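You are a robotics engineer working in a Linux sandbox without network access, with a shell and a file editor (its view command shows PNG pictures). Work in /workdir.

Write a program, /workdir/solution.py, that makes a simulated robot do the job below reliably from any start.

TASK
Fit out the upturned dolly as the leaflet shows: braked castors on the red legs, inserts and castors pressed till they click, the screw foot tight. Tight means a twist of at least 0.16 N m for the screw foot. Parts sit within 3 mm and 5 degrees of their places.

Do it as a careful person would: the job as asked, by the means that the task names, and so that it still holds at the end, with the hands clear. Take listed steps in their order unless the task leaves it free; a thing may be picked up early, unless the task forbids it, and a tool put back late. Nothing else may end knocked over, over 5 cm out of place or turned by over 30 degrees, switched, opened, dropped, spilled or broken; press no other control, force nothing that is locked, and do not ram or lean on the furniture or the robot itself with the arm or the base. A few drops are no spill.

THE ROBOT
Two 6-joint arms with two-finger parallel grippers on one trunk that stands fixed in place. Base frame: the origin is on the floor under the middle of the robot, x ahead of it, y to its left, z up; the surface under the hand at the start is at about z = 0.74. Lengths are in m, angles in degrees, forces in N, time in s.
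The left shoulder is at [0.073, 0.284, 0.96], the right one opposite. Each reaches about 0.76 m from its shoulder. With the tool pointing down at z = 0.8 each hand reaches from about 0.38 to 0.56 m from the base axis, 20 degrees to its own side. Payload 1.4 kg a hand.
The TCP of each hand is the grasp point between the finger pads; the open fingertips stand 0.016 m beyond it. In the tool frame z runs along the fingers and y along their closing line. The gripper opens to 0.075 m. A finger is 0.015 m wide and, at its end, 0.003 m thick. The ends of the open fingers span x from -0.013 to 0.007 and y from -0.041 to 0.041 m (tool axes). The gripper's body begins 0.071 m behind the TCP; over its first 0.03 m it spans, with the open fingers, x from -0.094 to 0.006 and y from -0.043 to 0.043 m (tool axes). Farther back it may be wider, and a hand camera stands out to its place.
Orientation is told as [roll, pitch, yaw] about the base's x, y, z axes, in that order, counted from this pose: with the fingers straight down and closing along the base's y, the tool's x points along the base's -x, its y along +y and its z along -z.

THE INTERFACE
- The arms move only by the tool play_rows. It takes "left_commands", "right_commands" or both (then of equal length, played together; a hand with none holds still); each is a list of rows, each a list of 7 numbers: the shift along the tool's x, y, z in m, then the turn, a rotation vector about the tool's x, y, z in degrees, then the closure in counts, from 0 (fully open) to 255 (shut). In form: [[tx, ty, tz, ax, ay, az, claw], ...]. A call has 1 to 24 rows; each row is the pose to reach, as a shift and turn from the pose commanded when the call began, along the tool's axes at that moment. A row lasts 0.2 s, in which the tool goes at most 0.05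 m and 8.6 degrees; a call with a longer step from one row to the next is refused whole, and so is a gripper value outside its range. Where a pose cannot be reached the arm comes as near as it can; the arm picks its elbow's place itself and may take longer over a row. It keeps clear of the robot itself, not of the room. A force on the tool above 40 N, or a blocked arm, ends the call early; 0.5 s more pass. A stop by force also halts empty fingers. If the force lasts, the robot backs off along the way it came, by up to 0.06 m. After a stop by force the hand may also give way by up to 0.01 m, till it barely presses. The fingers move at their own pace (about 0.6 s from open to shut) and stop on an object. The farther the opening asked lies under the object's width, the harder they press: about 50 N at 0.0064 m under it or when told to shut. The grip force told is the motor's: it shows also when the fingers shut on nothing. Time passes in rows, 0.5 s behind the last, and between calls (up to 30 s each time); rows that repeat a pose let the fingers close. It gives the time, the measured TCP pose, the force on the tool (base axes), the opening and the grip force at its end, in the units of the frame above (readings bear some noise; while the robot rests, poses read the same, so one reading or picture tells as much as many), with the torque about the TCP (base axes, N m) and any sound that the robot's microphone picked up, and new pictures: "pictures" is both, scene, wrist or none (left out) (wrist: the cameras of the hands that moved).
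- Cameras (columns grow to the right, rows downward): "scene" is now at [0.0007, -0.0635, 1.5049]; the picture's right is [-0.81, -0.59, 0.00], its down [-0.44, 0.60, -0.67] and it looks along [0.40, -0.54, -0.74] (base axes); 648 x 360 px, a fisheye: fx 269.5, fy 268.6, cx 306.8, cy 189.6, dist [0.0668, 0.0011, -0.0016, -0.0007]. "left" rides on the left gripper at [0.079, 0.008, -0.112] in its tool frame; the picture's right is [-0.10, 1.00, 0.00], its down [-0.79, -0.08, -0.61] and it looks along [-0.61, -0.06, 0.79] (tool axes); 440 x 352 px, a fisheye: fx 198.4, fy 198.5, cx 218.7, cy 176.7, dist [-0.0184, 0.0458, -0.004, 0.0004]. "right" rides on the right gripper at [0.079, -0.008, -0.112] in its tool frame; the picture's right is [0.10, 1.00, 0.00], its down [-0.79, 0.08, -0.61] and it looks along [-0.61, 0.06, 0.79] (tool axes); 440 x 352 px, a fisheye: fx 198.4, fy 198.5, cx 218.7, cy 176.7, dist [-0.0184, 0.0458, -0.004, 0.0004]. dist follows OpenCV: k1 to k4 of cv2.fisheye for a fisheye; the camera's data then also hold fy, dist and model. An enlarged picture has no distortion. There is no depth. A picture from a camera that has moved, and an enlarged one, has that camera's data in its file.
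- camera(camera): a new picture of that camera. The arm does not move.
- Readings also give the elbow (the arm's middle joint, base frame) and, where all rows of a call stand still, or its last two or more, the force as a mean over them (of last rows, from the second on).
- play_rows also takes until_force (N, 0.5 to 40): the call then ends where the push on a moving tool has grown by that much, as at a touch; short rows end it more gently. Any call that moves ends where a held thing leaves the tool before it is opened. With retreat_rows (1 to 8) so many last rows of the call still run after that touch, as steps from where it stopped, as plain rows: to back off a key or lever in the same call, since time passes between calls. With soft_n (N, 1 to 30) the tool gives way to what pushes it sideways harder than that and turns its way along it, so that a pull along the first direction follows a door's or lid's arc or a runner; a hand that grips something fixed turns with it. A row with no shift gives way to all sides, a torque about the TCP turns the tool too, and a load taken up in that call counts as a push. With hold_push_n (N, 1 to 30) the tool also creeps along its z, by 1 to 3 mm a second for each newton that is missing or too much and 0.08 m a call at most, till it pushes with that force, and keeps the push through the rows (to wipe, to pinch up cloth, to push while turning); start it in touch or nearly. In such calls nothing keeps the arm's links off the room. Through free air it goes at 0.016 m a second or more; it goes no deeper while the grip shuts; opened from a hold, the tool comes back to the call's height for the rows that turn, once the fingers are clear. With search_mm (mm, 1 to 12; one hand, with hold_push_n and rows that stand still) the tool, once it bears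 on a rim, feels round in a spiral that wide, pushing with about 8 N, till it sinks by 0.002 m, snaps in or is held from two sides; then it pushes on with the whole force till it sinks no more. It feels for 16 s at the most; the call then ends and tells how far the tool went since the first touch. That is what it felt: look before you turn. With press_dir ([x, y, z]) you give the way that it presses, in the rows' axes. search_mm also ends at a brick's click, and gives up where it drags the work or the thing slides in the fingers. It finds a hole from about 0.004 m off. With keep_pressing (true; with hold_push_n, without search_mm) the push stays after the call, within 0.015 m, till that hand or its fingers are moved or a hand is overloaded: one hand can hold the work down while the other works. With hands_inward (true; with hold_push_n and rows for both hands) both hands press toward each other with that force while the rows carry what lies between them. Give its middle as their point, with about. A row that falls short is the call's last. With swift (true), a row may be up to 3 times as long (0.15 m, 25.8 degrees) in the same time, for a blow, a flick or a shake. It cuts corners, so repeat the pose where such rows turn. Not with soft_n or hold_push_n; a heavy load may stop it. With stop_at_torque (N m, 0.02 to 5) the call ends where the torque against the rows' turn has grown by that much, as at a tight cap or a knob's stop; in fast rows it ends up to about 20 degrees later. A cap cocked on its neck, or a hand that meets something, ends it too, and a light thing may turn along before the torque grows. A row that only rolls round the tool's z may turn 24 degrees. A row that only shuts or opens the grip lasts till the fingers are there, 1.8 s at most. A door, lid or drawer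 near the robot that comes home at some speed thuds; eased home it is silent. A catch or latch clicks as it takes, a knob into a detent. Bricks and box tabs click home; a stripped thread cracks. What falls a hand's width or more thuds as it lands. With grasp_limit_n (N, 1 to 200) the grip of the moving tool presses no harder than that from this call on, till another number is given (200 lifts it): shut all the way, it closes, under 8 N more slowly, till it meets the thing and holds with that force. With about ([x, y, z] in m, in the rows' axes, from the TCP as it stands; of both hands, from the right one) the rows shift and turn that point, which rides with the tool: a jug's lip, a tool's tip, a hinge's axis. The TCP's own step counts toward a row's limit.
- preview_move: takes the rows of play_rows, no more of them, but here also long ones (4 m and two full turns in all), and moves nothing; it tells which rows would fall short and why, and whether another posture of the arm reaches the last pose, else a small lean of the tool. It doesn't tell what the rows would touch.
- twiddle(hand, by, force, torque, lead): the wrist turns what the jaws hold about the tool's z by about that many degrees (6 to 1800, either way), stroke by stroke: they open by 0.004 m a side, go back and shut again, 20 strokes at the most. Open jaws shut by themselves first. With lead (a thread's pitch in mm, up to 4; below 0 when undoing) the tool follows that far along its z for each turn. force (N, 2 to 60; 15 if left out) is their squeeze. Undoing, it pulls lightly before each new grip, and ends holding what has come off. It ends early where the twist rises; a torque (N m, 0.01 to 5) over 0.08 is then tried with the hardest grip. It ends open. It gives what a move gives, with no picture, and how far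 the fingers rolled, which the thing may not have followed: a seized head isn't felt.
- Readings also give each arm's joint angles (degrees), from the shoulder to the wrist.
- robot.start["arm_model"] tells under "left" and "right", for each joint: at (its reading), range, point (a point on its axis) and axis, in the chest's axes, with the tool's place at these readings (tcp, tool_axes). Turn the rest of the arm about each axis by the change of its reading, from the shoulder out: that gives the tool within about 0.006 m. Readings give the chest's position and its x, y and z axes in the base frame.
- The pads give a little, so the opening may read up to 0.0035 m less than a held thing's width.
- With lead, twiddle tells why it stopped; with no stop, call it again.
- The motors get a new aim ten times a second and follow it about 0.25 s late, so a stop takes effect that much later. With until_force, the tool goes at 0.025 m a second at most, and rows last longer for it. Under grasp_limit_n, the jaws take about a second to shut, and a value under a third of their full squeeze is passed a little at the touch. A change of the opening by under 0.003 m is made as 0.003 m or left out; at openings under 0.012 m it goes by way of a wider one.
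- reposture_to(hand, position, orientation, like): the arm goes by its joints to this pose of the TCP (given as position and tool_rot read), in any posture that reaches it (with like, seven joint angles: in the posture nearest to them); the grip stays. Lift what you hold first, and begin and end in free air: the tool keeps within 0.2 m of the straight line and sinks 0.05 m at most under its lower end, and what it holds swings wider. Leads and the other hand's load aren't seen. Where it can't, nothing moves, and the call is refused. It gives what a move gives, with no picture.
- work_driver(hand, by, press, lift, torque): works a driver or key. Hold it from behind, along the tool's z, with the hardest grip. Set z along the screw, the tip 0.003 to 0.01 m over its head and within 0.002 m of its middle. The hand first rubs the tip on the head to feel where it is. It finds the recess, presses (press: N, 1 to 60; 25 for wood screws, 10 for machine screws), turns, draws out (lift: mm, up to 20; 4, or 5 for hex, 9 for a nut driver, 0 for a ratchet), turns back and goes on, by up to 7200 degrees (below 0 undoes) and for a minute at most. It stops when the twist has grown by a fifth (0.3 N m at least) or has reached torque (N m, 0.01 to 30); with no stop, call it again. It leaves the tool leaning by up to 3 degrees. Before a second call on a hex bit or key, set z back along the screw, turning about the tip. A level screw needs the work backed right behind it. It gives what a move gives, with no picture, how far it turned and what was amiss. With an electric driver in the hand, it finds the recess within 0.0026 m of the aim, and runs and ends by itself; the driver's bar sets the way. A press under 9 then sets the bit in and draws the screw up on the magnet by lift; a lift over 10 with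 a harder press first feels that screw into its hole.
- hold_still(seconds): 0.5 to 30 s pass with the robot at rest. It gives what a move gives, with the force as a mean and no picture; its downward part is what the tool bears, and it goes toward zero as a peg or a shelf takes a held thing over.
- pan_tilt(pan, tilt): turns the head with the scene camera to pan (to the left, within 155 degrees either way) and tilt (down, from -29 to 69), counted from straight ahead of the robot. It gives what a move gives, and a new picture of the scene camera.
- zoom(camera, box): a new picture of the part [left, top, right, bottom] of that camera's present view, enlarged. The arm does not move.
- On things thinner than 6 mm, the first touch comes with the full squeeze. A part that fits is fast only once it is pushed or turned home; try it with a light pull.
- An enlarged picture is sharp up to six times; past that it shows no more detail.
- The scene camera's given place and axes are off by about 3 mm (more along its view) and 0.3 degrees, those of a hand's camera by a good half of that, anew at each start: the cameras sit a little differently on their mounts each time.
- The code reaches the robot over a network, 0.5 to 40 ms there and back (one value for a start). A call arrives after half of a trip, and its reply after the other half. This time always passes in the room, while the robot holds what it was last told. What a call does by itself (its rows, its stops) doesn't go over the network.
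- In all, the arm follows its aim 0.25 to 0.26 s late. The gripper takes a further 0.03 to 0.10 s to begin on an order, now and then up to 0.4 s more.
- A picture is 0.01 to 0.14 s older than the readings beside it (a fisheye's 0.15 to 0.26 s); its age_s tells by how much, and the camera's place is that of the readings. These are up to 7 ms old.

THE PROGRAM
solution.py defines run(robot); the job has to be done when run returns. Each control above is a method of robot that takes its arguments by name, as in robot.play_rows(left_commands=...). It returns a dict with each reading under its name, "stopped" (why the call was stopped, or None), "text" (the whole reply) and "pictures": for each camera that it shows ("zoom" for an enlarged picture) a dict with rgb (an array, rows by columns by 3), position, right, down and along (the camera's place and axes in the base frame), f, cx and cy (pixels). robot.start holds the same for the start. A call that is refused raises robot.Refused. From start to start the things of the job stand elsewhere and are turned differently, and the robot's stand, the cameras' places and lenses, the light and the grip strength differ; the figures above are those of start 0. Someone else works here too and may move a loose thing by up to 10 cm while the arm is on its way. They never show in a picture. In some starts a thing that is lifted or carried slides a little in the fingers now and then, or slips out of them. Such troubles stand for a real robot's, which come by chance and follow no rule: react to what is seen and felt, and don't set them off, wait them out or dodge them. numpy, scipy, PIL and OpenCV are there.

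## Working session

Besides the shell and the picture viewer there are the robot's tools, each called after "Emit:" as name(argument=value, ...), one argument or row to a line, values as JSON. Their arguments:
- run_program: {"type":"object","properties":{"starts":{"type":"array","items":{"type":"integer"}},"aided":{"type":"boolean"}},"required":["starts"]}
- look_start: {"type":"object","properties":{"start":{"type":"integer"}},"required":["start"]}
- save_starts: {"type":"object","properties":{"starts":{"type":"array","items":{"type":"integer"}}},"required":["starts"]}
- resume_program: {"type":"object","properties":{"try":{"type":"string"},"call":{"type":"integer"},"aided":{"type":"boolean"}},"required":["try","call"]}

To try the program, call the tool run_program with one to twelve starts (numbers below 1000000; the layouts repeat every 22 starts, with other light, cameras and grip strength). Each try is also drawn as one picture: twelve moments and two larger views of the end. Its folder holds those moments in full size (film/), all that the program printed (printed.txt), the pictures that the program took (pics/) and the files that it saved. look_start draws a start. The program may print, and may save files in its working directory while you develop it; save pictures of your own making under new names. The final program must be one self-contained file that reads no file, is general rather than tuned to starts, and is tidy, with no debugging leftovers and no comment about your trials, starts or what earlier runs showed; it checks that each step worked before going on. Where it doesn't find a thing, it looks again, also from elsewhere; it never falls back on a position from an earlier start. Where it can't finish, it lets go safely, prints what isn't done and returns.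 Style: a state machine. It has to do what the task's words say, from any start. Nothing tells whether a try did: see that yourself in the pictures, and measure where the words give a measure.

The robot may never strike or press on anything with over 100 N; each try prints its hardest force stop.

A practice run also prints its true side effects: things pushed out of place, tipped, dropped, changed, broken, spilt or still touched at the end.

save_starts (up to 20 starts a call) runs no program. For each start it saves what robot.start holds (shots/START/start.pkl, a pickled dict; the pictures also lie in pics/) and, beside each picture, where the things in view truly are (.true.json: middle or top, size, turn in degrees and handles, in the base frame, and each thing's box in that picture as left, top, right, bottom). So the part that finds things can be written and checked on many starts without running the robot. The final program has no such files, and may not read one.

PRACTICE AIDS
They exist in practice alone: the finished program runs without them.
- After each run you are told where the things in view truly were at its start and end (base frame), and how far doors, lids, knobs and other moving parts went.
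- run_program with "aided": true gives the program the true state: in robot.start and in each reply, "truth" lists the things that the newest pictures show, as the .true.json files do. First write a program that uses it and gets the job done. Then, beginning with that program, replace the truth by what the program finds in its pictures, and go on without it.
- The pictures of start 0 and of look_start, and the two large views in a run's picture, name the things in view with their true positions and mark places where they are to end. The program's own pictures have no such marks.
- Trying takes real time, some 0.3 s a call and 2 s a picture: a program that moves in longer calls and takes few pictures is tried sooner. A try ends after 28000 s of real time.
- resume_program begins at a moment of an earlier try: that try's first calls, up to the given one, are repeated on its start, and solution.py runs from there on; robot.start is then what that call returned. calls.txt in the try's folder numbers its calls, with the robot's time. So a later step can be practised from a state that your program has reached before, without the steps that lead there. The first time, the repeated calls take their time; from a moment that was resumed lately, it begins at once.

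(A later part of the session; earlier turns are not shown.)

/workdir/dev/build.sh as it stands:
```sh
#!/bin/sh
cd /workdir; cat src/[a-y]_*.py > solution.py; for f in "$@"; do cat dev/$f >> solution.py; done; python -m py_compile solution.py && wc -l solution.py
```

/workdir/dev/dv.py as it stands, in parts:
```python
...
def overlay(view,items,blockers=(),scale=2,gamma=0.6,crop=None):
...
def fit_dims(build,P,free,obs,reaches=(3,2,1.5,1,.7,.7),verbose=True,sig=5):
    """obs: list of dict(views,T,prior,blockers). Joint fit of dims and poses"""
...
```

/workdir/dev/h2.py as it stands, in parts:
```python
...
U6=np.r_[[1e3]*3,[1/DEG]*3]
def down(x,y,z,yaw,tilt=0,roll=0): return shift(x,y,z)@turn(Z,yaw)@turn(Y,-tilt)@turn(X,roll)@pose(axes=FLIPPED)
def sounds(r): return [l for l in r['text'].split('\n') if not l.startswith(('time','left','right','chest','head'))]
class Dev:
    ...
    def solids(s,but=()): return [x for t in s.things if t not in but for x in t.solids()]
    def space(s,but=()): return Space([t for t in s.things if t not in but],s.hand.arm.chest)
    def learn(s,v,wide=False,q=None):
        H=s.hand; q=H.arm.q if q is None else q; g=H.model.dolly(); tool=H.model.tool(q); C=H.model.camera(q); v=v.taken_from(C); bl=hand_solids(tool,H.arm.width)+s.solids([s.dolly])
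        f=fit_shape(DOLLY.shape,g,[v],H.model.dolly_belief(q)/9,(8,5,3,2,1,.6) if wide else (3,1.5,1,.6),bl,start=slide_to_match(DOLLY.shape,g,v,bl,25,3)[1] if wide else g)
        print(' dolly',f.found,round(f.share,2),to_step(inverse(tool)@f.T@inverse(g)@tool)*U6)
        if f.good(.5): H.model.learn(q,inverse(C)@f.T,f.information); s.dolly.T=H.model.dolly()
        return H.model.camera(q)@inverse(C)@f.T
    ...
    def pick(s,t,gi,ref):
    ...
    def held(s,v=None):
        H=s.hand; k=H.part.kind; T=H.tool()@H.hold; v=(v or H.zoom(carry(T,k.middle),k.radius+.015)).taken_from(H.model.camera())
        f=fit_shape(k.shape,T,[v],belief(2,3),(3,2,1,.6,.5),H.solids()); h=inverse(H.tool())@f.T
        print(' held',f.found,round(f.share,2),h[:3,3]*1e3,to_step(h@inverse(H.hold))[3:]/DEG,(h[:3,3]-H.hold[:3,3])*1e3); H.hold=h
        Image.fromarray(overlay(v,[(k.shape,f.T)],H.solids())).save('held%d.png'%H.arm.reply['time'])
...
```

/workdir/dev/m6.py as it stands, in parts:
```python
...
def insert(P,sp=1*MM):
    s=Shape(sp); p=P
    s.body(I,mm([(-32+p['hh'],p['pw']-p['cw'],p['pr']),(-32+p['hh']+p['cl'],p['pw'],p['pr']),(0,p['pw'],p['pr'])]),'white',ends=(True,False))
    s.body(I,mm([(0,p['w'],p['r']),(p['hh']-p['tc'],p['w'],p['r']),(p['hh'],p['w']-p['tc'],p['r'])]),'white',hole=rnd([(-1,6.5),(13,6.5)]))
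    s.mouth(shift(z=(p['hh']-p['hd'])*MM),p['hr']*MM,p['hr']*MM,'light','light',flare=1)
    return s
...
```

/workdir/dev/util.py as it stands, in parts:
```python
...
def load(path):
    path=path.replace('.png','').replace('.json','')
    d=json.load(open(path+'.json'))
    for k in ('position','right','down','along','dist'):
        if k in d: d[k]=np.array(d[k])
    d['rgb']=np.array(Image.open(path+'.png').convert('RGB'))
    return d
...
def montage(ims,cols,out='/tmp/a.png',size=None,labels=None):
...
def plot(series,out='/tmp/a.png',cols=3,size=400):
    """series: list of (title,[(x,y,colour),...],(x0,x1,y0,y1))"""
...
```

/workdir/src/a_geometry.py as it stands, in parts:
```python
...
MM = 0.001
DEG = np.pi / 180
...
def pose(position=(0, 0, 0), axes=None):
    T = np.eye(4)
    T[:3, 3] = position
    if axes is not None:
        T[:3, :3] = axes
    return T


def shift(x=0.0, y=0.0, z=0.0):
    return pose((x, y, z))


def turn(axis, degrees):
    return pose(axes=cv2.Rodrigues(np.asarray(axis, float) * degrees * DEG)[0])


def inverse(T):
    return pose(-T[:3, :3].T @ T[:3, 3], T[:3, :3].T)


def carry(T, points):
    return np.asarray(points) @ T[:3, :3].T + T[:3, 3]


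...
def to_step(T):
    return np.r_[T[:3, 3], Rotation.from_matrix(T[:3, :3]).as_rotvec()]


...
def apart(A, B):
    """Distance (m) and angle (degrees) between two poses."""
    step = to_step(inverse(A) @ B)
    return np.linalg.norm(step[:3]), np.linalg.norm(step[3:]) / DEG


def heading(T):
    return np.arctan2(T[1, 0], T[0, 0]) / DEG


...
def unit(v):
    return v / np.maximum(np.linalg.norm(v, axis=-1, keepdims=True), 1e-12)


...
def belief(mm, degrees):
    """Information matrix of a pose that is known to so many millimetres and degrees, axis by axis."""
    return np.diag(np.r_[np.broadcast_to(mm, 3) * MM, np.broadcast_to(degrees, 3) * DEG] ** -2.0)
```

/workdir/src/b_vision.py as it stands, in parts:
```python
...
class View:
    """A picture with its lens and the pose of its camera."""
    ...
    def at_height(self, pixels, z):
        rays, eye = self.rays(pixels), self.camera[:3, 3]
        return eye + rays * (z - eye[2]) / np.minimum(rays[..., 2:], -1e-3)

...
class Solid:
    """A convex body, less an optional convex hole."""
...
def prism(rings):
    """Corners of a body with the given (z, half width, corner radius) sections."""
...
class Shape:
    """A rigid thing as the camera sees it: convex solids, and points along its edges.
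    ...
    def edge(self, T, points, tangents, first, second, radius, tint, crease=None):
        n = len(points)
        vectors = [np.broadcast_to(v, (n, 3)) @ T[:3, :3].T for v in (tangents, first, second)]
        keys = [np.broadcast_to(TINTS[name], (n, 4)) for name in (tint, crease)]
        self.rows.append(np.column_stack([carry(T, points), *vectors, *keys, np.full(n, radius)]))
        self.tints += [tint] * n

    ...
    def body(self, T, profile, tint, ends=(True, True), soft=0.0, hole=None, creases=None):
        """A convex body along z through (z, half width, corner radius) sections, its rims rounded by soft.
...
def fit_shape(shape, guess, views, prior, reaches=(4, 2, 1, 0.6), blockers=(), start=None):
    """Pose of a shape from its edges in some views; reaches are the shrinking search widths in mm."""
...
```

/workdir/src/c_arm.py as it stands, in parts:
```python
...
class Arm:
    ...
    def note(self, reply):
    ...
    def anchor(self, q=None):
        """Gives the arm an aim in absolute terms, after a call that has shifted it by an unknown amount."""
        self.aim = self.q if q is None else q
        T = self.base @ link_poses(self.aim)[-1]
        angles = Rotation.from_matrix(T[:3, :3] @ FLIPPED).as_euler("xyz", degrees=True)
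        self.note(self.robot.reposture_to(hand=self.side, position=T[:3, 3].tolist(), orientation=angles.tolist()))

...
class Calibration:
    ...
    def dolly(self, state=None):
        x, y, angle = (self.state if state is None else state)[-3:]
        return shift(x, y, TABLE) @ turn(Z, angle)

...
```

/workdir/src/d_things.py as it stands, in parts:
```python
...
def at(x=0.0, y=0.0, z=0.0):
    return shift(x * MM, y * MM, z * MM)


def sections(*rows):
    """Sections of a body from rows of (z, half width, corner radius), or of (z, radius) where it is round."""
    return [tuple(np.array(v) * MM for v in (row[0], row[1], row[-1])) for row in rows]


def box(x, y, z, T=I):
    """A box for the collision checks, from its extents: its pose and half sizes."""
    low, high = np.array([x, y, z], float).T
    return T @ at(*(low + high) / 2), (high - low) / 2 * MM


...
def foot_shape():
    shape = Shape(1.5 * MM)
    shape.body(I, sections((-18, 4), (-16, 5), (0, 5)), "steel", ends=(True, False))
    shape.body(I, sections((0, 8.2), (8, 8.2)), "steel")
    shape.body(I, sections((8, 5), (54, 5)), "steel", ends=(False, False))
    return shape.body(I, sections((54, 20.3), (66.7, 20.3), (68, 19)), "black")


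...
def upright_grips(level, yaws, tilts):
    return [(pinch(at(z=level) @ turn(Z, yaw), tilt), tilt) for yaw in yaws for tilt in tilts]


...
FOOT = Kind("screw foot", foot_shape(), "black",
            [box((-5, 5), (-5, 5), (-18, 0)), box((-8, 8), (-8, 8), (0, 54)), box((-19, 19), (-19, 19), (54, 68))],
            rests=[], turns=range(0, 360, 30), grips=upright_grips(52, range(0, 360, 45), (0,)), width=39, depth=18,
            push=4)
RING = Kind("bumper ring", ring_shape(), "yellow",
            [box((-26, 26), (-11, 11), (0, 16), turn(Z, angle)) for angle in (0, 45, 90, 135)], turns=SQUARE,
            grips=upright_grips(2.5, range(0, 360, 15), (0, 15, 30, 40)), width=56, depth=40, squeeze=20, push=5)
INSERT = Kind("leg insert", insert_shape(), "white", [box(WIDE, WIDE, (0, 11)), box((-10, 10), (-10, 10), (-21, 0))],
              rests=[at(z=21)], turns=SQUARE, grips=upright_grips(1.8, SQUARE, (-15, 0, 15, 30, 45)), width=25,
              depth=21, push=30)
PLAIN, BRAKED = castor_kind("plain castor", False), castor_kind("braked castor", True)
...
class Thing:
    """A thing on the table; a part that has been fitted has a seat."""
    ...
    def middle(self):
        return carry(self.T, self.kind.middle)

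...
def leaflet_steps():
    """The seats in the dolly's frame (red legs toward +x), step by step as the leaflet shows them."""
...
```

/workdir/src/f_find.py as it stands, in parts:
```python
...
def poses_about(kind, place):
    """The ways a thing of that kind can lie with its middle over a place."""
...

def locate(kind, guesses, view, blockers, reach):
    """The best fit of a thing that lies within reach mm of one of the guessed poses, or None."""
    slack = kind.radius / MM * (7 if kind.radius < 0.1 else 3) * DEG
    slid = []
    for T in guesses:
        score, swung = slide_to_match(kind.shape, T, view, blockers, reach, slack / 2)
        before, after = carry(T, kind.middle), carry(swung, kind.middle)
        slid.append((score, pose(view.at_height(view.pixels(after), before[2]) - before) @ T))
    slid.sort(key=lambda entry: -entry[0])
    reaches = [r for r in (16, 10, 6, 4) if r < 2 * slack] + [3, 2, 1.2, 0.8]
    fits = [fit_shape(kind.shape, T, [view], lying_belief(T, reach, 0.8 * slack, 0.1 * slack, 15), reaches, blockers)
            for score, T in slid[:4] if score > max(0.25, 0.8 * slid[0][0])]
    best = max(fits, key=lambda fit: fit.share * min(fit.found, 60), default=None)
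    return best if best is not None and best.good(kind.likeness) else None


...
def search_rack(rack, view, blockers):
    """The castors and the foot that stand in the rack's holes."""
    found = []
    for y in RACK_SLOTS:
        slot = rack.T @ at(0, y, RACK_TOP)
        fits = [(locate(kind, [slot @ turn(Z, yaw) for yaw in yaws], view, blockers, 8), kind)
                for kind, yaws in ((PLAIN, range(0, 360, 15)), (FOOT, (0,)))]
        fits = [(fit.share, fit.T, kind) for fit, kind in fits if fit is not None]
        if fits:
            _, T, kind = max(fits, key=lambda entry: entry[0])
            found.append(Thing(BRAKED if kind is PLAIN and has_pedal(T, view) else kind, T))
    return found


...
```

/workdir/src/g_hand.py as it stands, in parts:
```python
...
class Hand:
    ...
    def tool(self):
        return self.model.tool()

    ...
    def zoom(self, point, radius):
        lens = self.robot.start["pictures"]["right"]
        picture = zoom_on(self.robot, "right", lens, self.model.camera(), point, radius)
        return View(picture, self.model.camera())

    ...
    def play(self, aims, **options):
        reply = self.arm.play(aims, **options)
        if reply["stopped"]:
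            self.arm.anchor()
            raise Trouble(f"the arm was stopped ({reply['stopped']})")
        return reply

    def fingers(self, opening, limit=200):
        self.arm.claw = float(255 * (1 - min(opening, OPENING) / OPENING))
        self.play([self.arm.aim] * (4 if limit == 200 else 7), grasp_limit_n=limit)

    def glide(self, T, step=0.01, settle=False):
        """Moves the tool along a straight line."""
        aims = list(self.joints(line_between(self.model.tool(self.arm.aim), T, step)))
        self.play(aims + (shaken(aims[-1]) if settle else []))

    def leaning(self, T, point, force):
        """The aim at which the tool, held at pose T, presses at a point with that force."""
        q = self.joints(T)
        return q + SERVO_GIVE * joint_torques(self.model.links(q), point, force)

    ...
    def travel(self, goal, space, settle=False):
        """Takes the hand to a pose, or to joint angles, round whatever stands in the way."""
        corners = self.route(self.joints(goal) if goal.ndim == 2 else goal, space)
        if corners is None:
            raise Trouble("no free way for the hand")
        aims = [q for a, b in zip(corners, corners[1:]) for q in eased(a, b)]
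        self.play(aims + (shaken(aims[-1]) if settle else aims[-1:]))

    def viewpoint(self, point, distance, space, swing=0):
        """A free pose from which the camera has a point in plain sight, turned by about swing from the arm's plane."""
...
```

View /tmp/a.png

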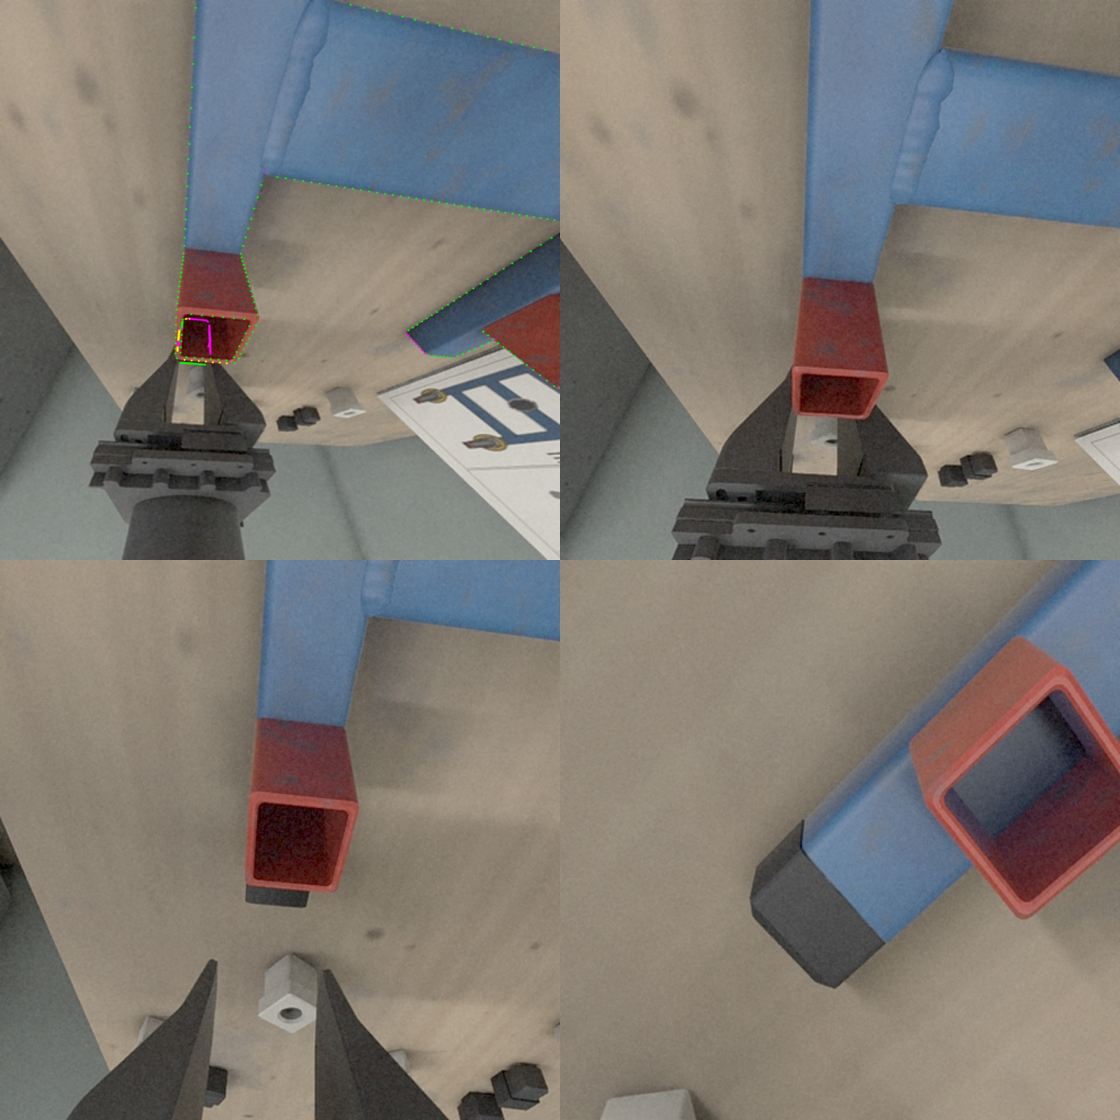

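```bash
cd /workdir; cat >> dev/h2.py <<'E'

def dev_fit(D,seat,ref,forces,lateral=0):
    H=D.hand; k=H.part.kind; S=seat.T
    def target(Dl): return min((Dl@S@r@inverse(H.hold) for r in k.turns),key=lambda T:apart(T,ref)[1])
    T=target(D.dolly.T); H.travel(shift(z=k.depth+.015)@T,D.space(),settle=True)
    v=H.zoom((D.dolly.T@S)[:3,3],.09); D.things.append(Thing(k,H.tool()@H.hold)); Dl=D.learn(v); D.things.pop(); D.held(v); T=target(Dl)
    e=lambda: np.r_[carry(inverse(Dl@S)@H.tool()@H.hold,(0,0,-k.depth*(k is not RING)))+Z*k.depth*(k is not RING),to_step(H.tool()@inverse(T))[3:]]*U6
    H.glide(shift(z=k.depth+.003)@T,settle=True); print('before',e())
    for z in np.linspace(k.depth-.004,0,3):
        H.glide(shift(z=z)@T,step=.002); print('in',round(z*1e3),e(),H.arm.force,sounds(H.arm.reply))
        if k is FOOT: break
    for F in forces:
        r=H.arm.play([H.leaning(T,(Dl@S)[:3,3],-Z*F)]*2); print(F,e(),H.arm.force,r['stopped'],sounds(r))
        if r['stopped'] or sounds(r): break
    return T,e
def dev_leave(D,seat):
    H=D.hand; k=H.part.kind; H.arm.play(list(np.linspace(H.arm.aim,H.arm.q,4)))
    H.fingers(k.width+.012); t=H.part; H.part=None; H.glide(shift(z=.06)@H.tool()); t.T=D.dolly.T@seat.T; D.things.append(t); H.zoom(t.middle(),.06)
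E
cat > dev/t13.py <<'E'

def run(robot):
    D=Dev(robot); H=D.hand; steps=leaflet_steps()
    near=lambda k,p: min((t for t in D.things if t.kind is k),key=lambda t:np.linalg.norm(t.T[:2,3]-p))
    FOOT.squeeze=20
    D.pick(near(FOOT,(0,0)),0,down(0,0,0,0)); seat=steps[1][0]
    T,e=dev_fit(D,seat,down(0,0,0,0),())
    for k in range(4):
        r=H.arm.note(robot.twiddle(hand='right',by=720,lead=1.5,torque=.25,force=15)); print('twiddle',r['time'],e(),r['right_ft_torque'],r['stopped'],sounds(r)); H.zoom(T[:3,3],.06)
        if r['stopped']: break
    H.arm.anchor(); dev_leave(D,seat); D.learn(H.zoom(T[:3,3],.15),True)
    D.pick(near(RING,(.42,0)),1,down(0,0,0,0)); seat=steps[2][2]
    T,e=dev_fit(D,seat,down(0,0,0,0),(2,4,6)); dev_leave(D,seat)
    D.pick(near(INSERT,(.29,-.62)),1,down(0,0,0,-45)); seat=steps[3][2]
    T,e=dev_fit(D,seat,down(0,0,0,-10),(3,6,9,12,16,20,24,28,32)); dev_leave(D,seat)
    D.pick(near(BRAKED,(.36,-.13)),1,down(0,0,0,0)); seat=steps[5][0]
    T,e=dev_fit(D,seat,down(0,0,0,-10),(3,6,9,12,16,20,24,28,32)); dev_leave(D,seat)
    p=(D.dolly.T@seat.T)[:3,3]; H.travel(H.viewpoint(p,.12,D.space(),0),D.space()); H.zoom(p,.07)
E
dev/build.sh h2.py t13.py; cd dev; python - <<'E'
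from dv import *
for k in (PLAIN,INSERT,RING,FOOT): print(k.name,[(i,k.tilts[i],np.round(k.grips[i][:3,3]*1e3,1),round(heading(k.grips[i]))) for i in range(min(7,len(k.tilts)))])
E
```

```text
1231 solution.py
plain castor [(0, np.int64(-15), array([14.3,  3.1, 48.5]), -90), (1, np.int64(0), array([14.3,  0. , 47. ]), -90), (2, np.int64(15), array([14.3, -3.1, 48.3]), -90), (3, np.int64(30), array([14.3, -6. , 48.4]), -90), (4, np.int64(45), array([14.3, -8.5, 47.3]), -90), (5, np.int64(-15), array([14.3, -3.1, 48.5]), 90), (6, np.int64(0), array([14.3,  0. , 47. ]), 90)]
leg insert [(0, np.int64(-15), array([ 3.1,  0. , 19.3]), 180), (1, np.int64(0), array([ 0. ,  0. , 17.8]), 180), (2, np.int64(15), array([-3.1,  0. , 19.1]), 180), (3, np.int64(30), array([-6. ,  0. , 19.2]), 180), (4, np.int64(45), array([-8.5,  0. , 18.1]), 180), (5, np.int64(-15), array([ 0. ,  3.1, 19.3]), -90), (6, np.int64(0), array([ 0. ,  0. , 17.8]), -90)]
bumper ring [(0, np.int64(0), array([ 0. ,  0. , 18.5]), 180), (1, np.int64(15), array([-3.1,  0. , 19.8]), 180), (2, np.int64(30), array([-6. ,  0. , 19.9]), 180), (3, np.int64(40), array([-7.7,  0. , 19.3]), 180), (4, np.int64(0), array([ 0. ,  0. , 18.5]), -165), (5, np.int64(15), array([-3. , -0.8, 19.8]), -165), (6, np.int64(30), array([-5.8, -1.6, 19.9]), -165)]
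screw foot [(0, np.int64(0), array([ 0.,  0., 68.]), 180), (1, np.int64(0), array([ 0.,  0., 68.]), -135), (2, np.int64(0), array([ 0.,  0., 68.]), -90), (3, np.int64(0), array([ 0.,  0., 68.]), -45), (4, np.int64(0), array([ 0.,  0., 68.]), 0), (5, np.int64(0), array([ 0.,  0., 68.]), 45), (6, np.int64(0), array([ 0.,  0., 68.]), 90)]
```

```bash
cd /workdir; sed -i 's/D.pick(near(RING,(.42,0)),1,down(0,0,0,0))/D.pick(near(RING,(.42,0)),1,down(0,0,0,45))/' dev/t13.py; dev/build.sh h2.py t13.py
```

```text
1231 solution.py
```

Emit:
run_program(
  starts=[1],
)

```text
start 1: the program crashed; ended at 47 s after 25 calls; force stops 0; side effects: none; picture: runs/021_start1/film.png
truly, at the start (base frame, m): end buffer middle [0.246, -0.753, 0.752], turned -110.0 degrees; bumper ring middle [0.236, -0.017, 0.748], turned -85.0 degrees; end buffer middle [0.301, -0.751, 0.752], turned 83.0 degrees; bumper ring middle [0.317, 0.023, 0.748], turned -83.0 degrees; end buffer middle [0.469, -0.767, 0.752], turned -92.0 degrees; bumper ring middle [0.424, 0.024, 0.748], turned -108.0 degrees; end buffer middle [0.475, -0.719, 0.752], turned 83.0 degrees; bumper ring middle [0.538, -0.011, 0.748], turned -83.0 degrees; leg insert middle [0.216, -0.692, 0.756], turned -112.0 degrees; plain castor middle [0.296, -0.13, 0.792], turned -87.0 degrees; leg insert middle [0.294, -0.626, 0.756], turned -125.0 degrees; plain castor middle [0.482, -0.122, 0.792], turned -87.0 degrees; leg insert middle [0.477, -0.652, 0.756], turned -99.0 degrees; braked castor middle [0.359, -0.131, 0.792], turned -87.0 degrees; leg insert middle [0.378, -0.71, 0.756], turned -59.0 degrees; braked castor middle [0.544, -0.122, 0.792], turned -87.0 degrees
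truly, at the end (base frame, m): end buffer middle [0.246, -0.753, 0.752], turned -110.0 degrees; bumper ring middle [0.236, -0.017, 0.748], turned -85.0 degrees; end buffer middle [0.301, -0.751, 0.752], turned 83.0 degrees; bumper ring middle [0.317, 0.023, 0.748], turned -83.0 degrees; end buffer middle [0.469, -0.767, 0.752], turned -92.0 degrees; bumper ring middle [0.424, 0.024, 0.748], turned -108.0 degrees; end buffer middle [0.475, -0.719, 0.752], turned 83.0 degrees; bumper ring middle [0.538, -0.011, 0.748], turned -83.0 degrees; leg insert middle [0.216, -0.692, 0.756], turned -112.0 degrees; plain castor middle [0.296, -0.13, 0.792], turned -87.0 degrees; leg insert middle [0.294, -0.626, 0.756], turned -125.0 degrees; plain castor middle [0.482, -0.122, 0.792], turned -87.0 degrees; leg insert middle [0.477, -0.652, 0.756], turned -99.0 degrees; braked castor middle [0.359, -0.131, 0.792], turned -87.0 degrees; leg insert middle [0.378, -0.71, 0.756], turned -59.0 degrees; braked castor middle [0.544, -0.122, 0.792], turned -87.0 degrees
found dlrbpsbpbbbb
mount [ 0.77 -0.91  0.85  0.06 -0.06  0.09]
 dolly 658 0.74 [ 5.67  2.89  4.61 -0.56  1.67  1.12]
 dolly 650 0.77 [ 1.27  2.08 -0.33  0.19  0.12  0.04]
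 dolly 578 0.83 [ 1.59 -1.91 -0.36 -0.1   0.06  0.03]
 dolly 561 0.69 [ 0.39 -0.06 -0.53 -0.25  0.06 -0.12]
 dolly 611 0.79 [ 0.27  0.26 -0.04  0.02 -0.06  0.01]
Traceback (most recent call last):
  File "solution.py", line 1219, in run
    D.pick(near(FOOT,(0,0)),0,down(0,0,0,0)); seat=steps[1][0]
    ~~~~~~^^^^^^^^^^^^^^^^^^^^^^^^^^^^^^^^^^
  File "solution.py", line 1184, in pick
    H.travel(G()@shift(z=-.05),s.space()); H.fingers(k.width+.014); s.look(t); T=G()
                                                                    ~~~~~~^^^
  File "solution.py", line 1179, in look
    f=locate(t.kind,poses_about(t.kind,t.middle()) or [t.T],v,bl,reach); print(' look',t.kind.name,f.share,(carry(f.T,t.kind.middle)-t.middle())*1e3); t.T=f.T
                                                                                                   ^^^^^^^
AttributeError: 'NoneType' object has no attribute 'share'
```

```bash
cd /workdir; rm -f /tmp/a.png; python - <<'E'
import sys; sys.path.insert(0,'dev')
from util import *
import glob
p=sorted(glob.glob('runs/021_start1/pics/*zoom.png'))
ims=[np.array(Image.open(x).convert('RGB')) for x in p[-1:]]
ims=[(255*(i/255.)**.6).astype(np.uint8) for i in ims]
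montage(ims,1)
E
```

```text
(no output)
```

View /tmp/a.png

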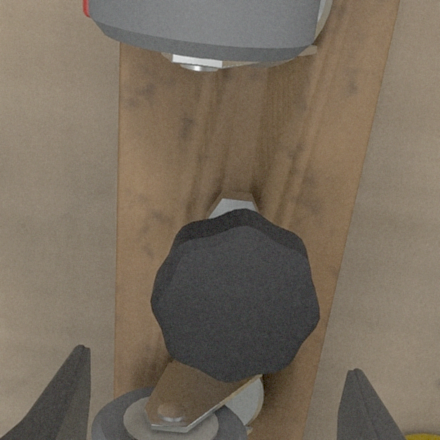

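```bash
cd /workdir; grep -h -o '"name": "screw foot"[^}]*' shots/*/pics/*.true.json | head -4; cat > dev/m10.py <<'E'
from dv import *
p=load(sorted(glob.glob('/workdir/runs/021_start1/pics/*zoom.png'))[-1]); v=View(p)
g=cv2.GaussianBlur(p['rgb'].astype(np.float32),(0,0),1)
m=((g.max(-1)<32)).astype(np.uint8); print(g[300,235],g[300,130],g[222,235])
n,lab=cv2.connectedComponents(m); m=(lab==lab[300,235]).astype(np.uint8)
c=max(cv2.findContours(m,cv2.RETR_EXTERNAL,cv2.CHAIN_APPROX_NONE)[0],key=len)[:,0]
P=v.at_height(c,.838)[:,:2]*1e3; keep=c[:,1]>285
from scipy.optimize import least_squares
def f(x): d=P-x[:2]; a=np.arctan2(d[:,1],d[:,0]); return (np.hypot(*d.T)-x[2]-x[3]*np.cos(8*(a-x[4])))[keep]
x=least_squares(f,[*P.mean(0),20,.5,0.1]).x; print(x)
d=P-x[:2]; a=np.arctan2(d[:,1],d[:,0])
plot([('r',[(a/DEG,np.hypot(*d.T),(255,0,0))],(-180,180,16,26))],cols=1,size=900)
E
cd dev; rm -f /tmp/a.png; python m10.py
```

```text
[26.2829 26.7638 26.8237] [89.0181 66.1039 45.4971] [16.3877 15.0684 14.5736]
[ 419.9585 -113.6483   19.4916   -1.0961    0.1834]
```

View /tmp/a.png

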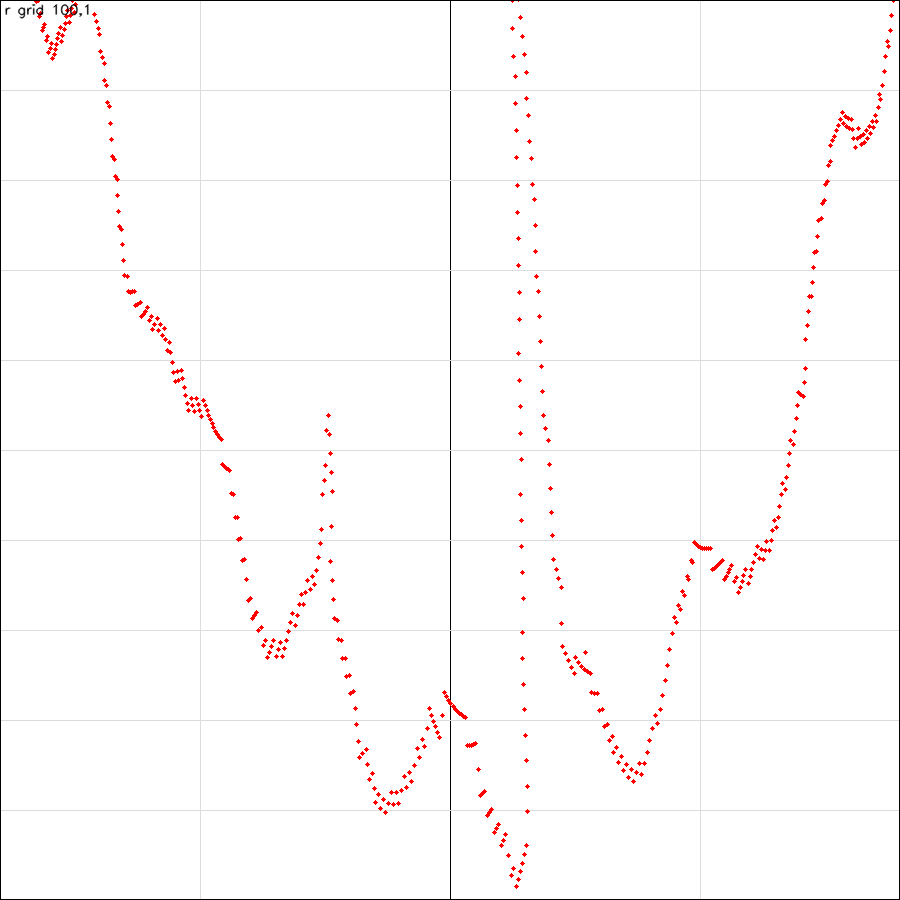

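```bash
cd /workdir; cat > dev/m10.py <<'E'
from dv import *
p=load(sorted(glob.glob('/workdir/runs/021_start1/pics/*zoom.png'))[-1]); v=View(p)
def build(P):
    shape=Shape(1.5*MM)
    angle=np.arange(96)*np.pi/48
    points=(P['r']+P['a']*np.cos(8*angle))[:,None]*np.column_stack([np.cos(angle),np.sin(angle),0*angle])*MM
    tangents=unit(np.roll(points,-1,0)-np.roll(points,1,0)); normals=np.cross(tangents,Z)
    shape.edge(at(z=68),points,tangents,Z,normals,0,'black','light')
    shape.edge(at(z=P['z']),points,tangents,normals,-Z,0,'black')
    shape.solids.append(Solid(prism(sections((P['z']+.5,18.5),(67.5,18.5)))))
    return shape
P=dict(r=19.7,a=.7,z=54)
s=build(P); c=v.at_height(np.array([235.,302]),.838)
best=max((fit_shape(s,T,[v],belief((3,3,.1),(.1,.1,10)),(3,2,1)) for T in [shift(c[0],c[1],.77)@turn(Z,a) for a in range(0,45,9)]),key=lambda f:f.share); print(best.share,heading(best.T))
o=dict(views=[v],T=best.T,T0=best.T,prior=belief((3,3,.3),(2,2,10)),blockers=[])
P=fit_dims(build,P,['r','a','z'],[o],(2,1.5,1,.7,.7))
Image.fromarray(overlay(v,[(build(P),o['T'])],scale=4,crop=(120,170,350,400),gamma=.5)).save('/tmp/a.png')
E
cd dev; rm -f /tmp/a.png; python m10.py; grep -l 'screw foot' ../shots/*/pics/*.true.json | head -2; python - <<'E'
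import json,glob
for f in glob.glob('/workdir/shots/*/pics/*.true.json'):
    for t in json.load(open(f))['things']:
        if t['name'] in('screw foot',): print(t); break
E
```

```text
0.7153284671532847 46.3354036849379
2 share 0.77 r=20.04 a=0.75 z=56.12
1.5 share 0.82 r=20.08 a=0.75 z=56.08
1 share 0.82 r=20.07 a=0.75 z=56.07
0.7 share 0.83 r=20.06 a=0.76 z=56.04
0.7 share 0.83 r=20.06 a=0.76 z=56.04
sd r=0.08 a=0.06 z=0.51
```

View /tmp/a.png

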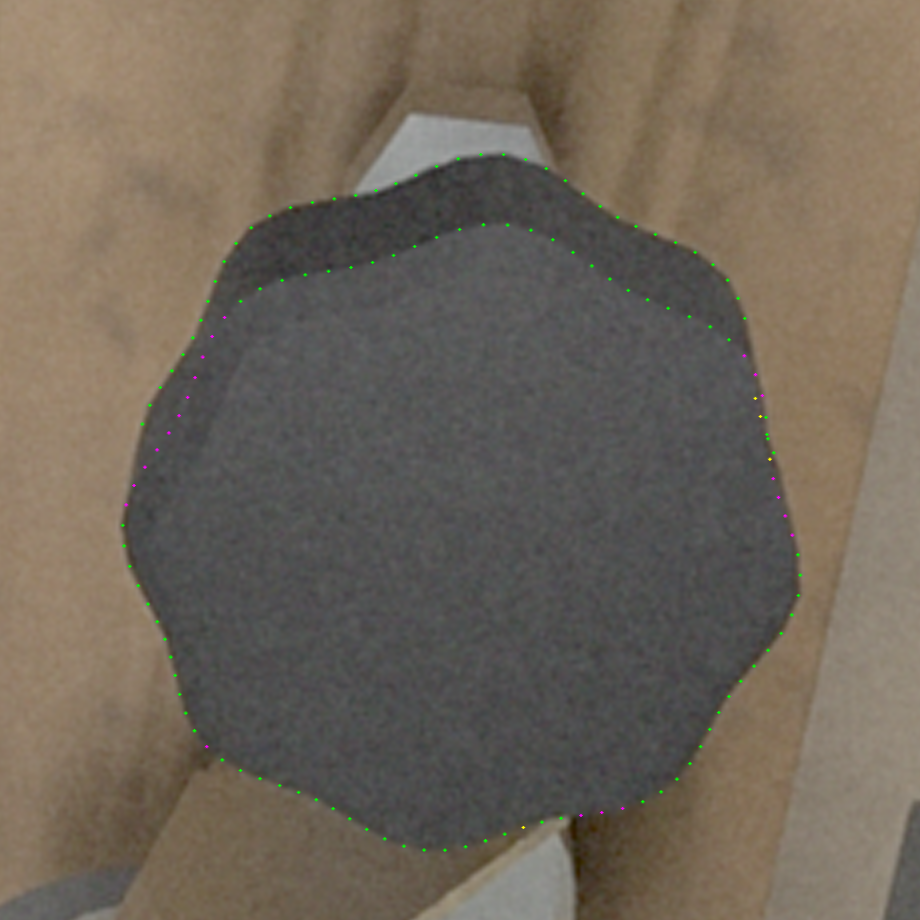

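```bash
cd /workdir; python - <<'E'
import re
s=open('src/d_things.py').read()
s=s.replace('''    shape.body(I, sections((8, 5), (54, 5)), "steel", ends=(False, False))
    return shape.body(I, sections((54, 20.3), (66.7, 20.3), (68, 19)), "black")
''','''    shape.body(I, sections((8, 5), (56, 5)), "steel", ends=(False, False))
    shape.solids.append(Solid(prism(sections((56.3, 19.2), (67.7, 19.2)))))
    angle = np.arange(96)[:, None] * np.pi / 48
    lobes = (20 + 0.75 * np.cos(8 * angle)) * (X * np.cos(angle) + Y * np.sin(angle)) * MM
    tangents = unit(np.roll(lobes, -1, 0) - np.roll(lobes, 1, 0))
    shape.edge(at(z=68), lobes, tangents, Z, np.cross(tangents, Z), 0, "black", "light")
    shape.edge(at(z=56), lobes, tangents, np.cross(tangents, Z), -Z, 0, "black")
    return shape
''')
s=s.replace('''[box((-5, 5), (-5, 5), (-18, 0)), box((-8, 8), (-8, 8), (0, 54)), box((-19, 19), (-19, 19), (54, 68))],
            rests=[], turns=range(0, 360, 30), grips=upright_grips(52, range(0, 360, 45), (0,)), width=39, depth=18,''','''[box((-5, 5), (-5, 5), (-18, 0)), box((-8, 8), (-8, 8), (0, 56)), box((-19, 19), (-19, 19), (56, 68))],
            rests=[], turns=range(0, 360, 45), grips=upright_grips(52, np.arange(22.5, 360, 45), (0,)), width=40, depth=18,''')
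open('src/d_things.py','w').write(s)
s=open('src/f_find.py').read()
s=s.replace("(FOOT, (0,))","(FOOT, (0, 15, 30))")
s=s.replace('''def locate(''','''def spun(thing):
    """A thing's pose, turned about the upright through its middle in all the ways that look different."""
    period = 360 // len(thing.kind.turns) if abs(thing.T[2, 2]) > 0.9 else 360
    return [pose(thing.middle()) @ turn(Z, yaw) @ pose(-thing.middle()) @ thing.T for yaw in range(0, period, 15)]


def locate(''')
open('src/f_find.py','w').write(s)
s=open('dev/h2.py').read()
s=s.replace("poses_about(t.kind,t.middle()) or [t.T]","poses_about(t.kind,t.middle()) or spun(t)")
open('dev/h2.py','w').write(s)
E
dev/build.sh h2.py t13.py
```

```text
1243 solution.py
```

Emit:
run_program(
  starts=[1],
)

```text
start 1: the program crashed; ended at 338 s after 45 calls; force stops 0; side effects: none; picture: runs/022_start1/film.png
truly, at the start (base frame, m): end buffer middle [0.246, -0.753, 0.752], turned -110.0 degrees; bumper ring middle [0.236, -0.017, 0.748], turned -85.0 degrees; end buffer middle [0.301, -0.751, 0.752], turned 83.0 degrees; bumper ring middle [0.317, 0.023, 0.748], turned -83.0 degrees; end buffer middle [0.469, -0.767, 0.752], turned -92.0 degrees; bumper ring middle [0.424, 0.024, 0.748], turned -108.0 degrees; end buffer middle [0.475, -0.719, 0.752], turned 83.0 degrees; bumper ring middle [0.538, -0.011, 0.748], turned -83.0 degrees; leg insert middle [0.216, -0.692, 0.756], turned -112.0 degrees; plain castor middle [0.296, -0.13, 0.792], turned -87.0 degrees; leg insert middle [0.294, -0.626, 0.756], turned -125.0 degrees; plain castor middle [0.482, -0.122, 0.792], turned -87.0 degrees; leg insert middle [0.477, -0.652, 0.756], turned -99.0 degrees; braked castor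 middle [0.359, -0.131, 0.792], turned -87.0 degrees; leg insert middle [0.378, -0.71, 0.756], turned -59.0 degrees; braked castor middle [0.544, -0.122, 0.792], turned -87.0 degrees
truly, at the end (base frame, m): bumper ring middle [0.236, -0.017, 0.748], turned -85.0 degrees; end buffer middle [0.301, -0.751, 0.752], turned 83.0 degrees; bumper ring middle [0.317, 0.023, 0.748], turned -83.0 degrees; end buffer middle [0.469, -0.767, 0.752], turned -92.0 degrees; bumper ring middle [0.424, 0.024, 0.748], turned -108.0 degrees; end buffer middle [0.475, -0.719, 0.752], turned 83.0 degrees; bumper ring middle [0.538, -0.011, 0.748], turned -83.0 degrees; leg insert middle [0.216, -0.692, 0.756], turned -112.0 degrees; plain castor middle [0.296, -0.13, 0.792], turned -87.0 degrees; plain castor middle [0.482, -0.122, 0.792], turned -87.0 degrees; leg insert middle [0.477, -0.652, 0.756], turned -99.0 degrees; braked castor middle [0.359, -0.131, 0.792], turned -87.0 degrees; leg insert middle [0.378, -0.71, 0.756], turned -59.0 degrees; braked castor middle [0.544, -0.122, 0.792], turned -87.0 degrees; screw foot middle [0.37, -0.39, 0.829], turned 83.0 degrees; dolly frame middle [0.37, -0.39, 0.772], turned -90.0 degrees
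found dlrbpsbpbbbb
mount [ 0.75 -0.91  0.87  0.06 -0.05  0.08]
 dolly 664 0.74 [ 5.29  2.83  4.64 -0.49  1.75  1.03]
 dolly 645 0.76 [ 1.13  1.99 -0.36  0.03  0.13  0.09]
 dolly 578 0.84 [ 1.49 -1.66 -0.42 -0.08  0.04  0.07]
 dolly 583 0.71 [-0.   -0.13 -0.54 -0.3  -0.05 -0.02]
 dolly 612 0.76 [ 0.54  0.67  0.05 -0.04 -0.14 -0.04]
 look screw foot 0.8680555555555556 [-0.63  3.4   1.67]
 at [-0.27 -0.2   1.35  0.13 -0.11  0.03]
 width 0.0411 16.7 [-0.36 -0.69  0.55  0.03 -0.01 -0.07]
 held 137 0.84 [-1.62 -0.49 67.87] [ 0.39 -0.28  0.15] [-1.99 -0.49  0.42]
 dolly 268 0.65 [ 0.18 -0.48 -0.46  0.06  0.1   0.26]
 held 124 0.77 [-1.73 -0.36 68.1 ] [-0.05  0.02 -0.09] [-0.11  0.12  0.24]
before [-1.04 -0.99 19.56  0.23  0.24  0.01]
in 14 [-0.44  0.55 14.51  0.16 -0.11  0.02] [-0.1  0.8  0.2] []
twiddle 134.2 [   2.15   -2.64    1.91   -1.75    0.6  -162.28] [0.0, 0.01, 0.01] None ['fingers rolled: 143.0', 'strokes: 5']
twiddle 199.0 [   3.61   -5.75   -9.76   -1.89    2.01 -163.26] [-0.05, 0.01, -0.04] None ['fingers rolled: 3.0', 'strokes: 3']
twiddle 266.8 [   3.27   -6.11   -7.6    -1.51    1.18 -160.77] [-0.05, -0.04, 0.04] None ['fingers rolled: 3.0', 'strokes: 3']
twiddle 332.1 [   4.82   -8.22  -14.24   -2.25    1.8  -163.46] [-0.01, -0.04, -0.05] None ['fingers rolled: 3.0', 'strokes: 3']
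Traceback (most recent call last):
  File "solution.py", line 1236, in run
    H.arm.anchor(); dev_leave(D,seat); D.learn(H.zoom(T[:3,3],.15),True)
                    ~~~~~~~~~^^^^^^^^
  File "solution.py", line 1225, in dev_leave
    H.fingers(k.width+.012); t=H.part; H.part=None; H.glide(shift(z=.06)@H.tool()); t.T=D.dolly.T@seat.T; D.things.append(t); H.zoom(t.middle(),.06)
                                                    ~~~~~~~^^^^^^^^^^^^^^^^^^^^^^^
  File "solution.py", line 1100, in glide
    aims = list(self.joints(line_between(self.model.tool(self.arm.aim), T, step)))
                ~~~~~~~~~~~^^^^^^^^^^^^^^^^^^^^^^^^^^^^^^^^^^^^^^^^^^^^^^^^^^^^^^
  File "solution.py", line 1084, in joints
    raise Trouble("a pose is out of reach")
<run_path>.Trouble: a pose is out of reach
```

```bash
cd /workdir; rm -f /tmp/a.png; tail -14 runs/022_start1/calls.txt; python - <<'E'
import sys; sys.path.insert(0,'dev')
from util import *
import glob,pickle
print([ (j['range']) for j in pickle.load(open('shots/1/start.pkl','rb'))['arm_model']['right']['joints']])
p=sorted(glob.glob('runs/022_start1/pics/*zoom.png'))
ims=[np.array(Image.open(x).convert('RGB')) for x in p[-5:]]
ims=[(255*(i/255.)**.6).astype(np.uint8) for i in ims]
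montage(ims+[sorted(glob.glob('runs/022_start1/film/*'))[-1]],3,size=440)
E
```

```text
32 60.4 s zoom
33 64.4 s play_rows
34 65.7 s play_rows
35 134.2 s twiddle
36 134.2 s zoom
37 199.0 s twiddle
38 199.0 s zoom
39 266.8 s twiddle
40 266.8 s zoom
41 332.1 s twiddle
42 332.1 s zoom
43 332.9 s reposture_to
44 336.6 s play_rows
45 338.1 s play_rowsTraceback (most recent call last):
  File "<stdin>", line 4, in <module>
KeyError: 'joints'
```

View /tmp/a.png

```text
The path /tmp/a.png does not exist. Please provide a valid path.
```

```bash
cd /workdir; rm -f /tmp/a.png; python - <<'E'
import sys; sys.path.insert(0,'dev')
from util import *
import glob,pickle
print(pickle.load(open('shots/1/start.pkl','rb'))['arm_model']['right'])
p=sorted(glob.glob('runs/022_start1/pics/*zoom.png'))
ims=[np.array(Image.open(x).convert('RGB')) for x in p[-5:]]
ims=[(255*(i/255.)**.6).astype(np.uint8) for i in ims]
montage(ims+[sorted(glob.glob('runs/022_start1/film/*'))[-1]],3,size=440)
for x in p[-5:]: d=load(x); print(d['position'],d['right'])
E
```

```text
{'at': [-59.03, 1.21, 0.0, 107.05, 71.38, 90.49, -58.97], 'range': [[-148.0, 173.0], [-88.0, 118.0], [0.0, 0.0], [2.0, 175.0], [-88.0, 88.0], [2.0, 178.0], [-118.0, 118.0]], 'point': [[0.06, -0.3, -0.0409], [0.0703, -0.3171, 0.0], [0.0703, -0.3171, 0.0], [0.0732, -0.3219, 0.2639], [0.2026, -0.5375, 0.2442], [0.2231, -0.5718, 0.1704], [0.2027, -0.5383, 0.1349]], 'axis': [[0.0, 0.0, 1.0], [0.8574, 0.5147, 0.0], [0.0, 0.0, 0.0], [0.8574, 0.5147, 0.0], [0.8574, 0.5147, 0.0], [-0.5146, 0.8574, -0.0063], [-0.004, -0.0098, -0.9999]], 'slides': [False, False, False, False, False, False, False], 'tcp': [0.1581, -0.5395, 0.004], 'tool_axes': [[-1.0, 0.001, 0.004], [0.001, 1.0, -0.0098], [-0.004, -0.0098, -0.9999]]}
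[ 0.2954 -0.3657  1.0076] [0.3061 0.952  0.0047]
[ 0.4299 -0.3374  0.9744] [ 0.702  -0.7117 -0.0272]
[ 0.4289 -0.3432  0.9632] [ 0.689  -0.7235 -0.0435]
[ 0.4245 -0.3385  0.9654] [ 0.7202 -0.693  -0.0327]
[ 0.427  -0.3438  0.9584] [ 0.6861 -0.7261 -0.0436]
```

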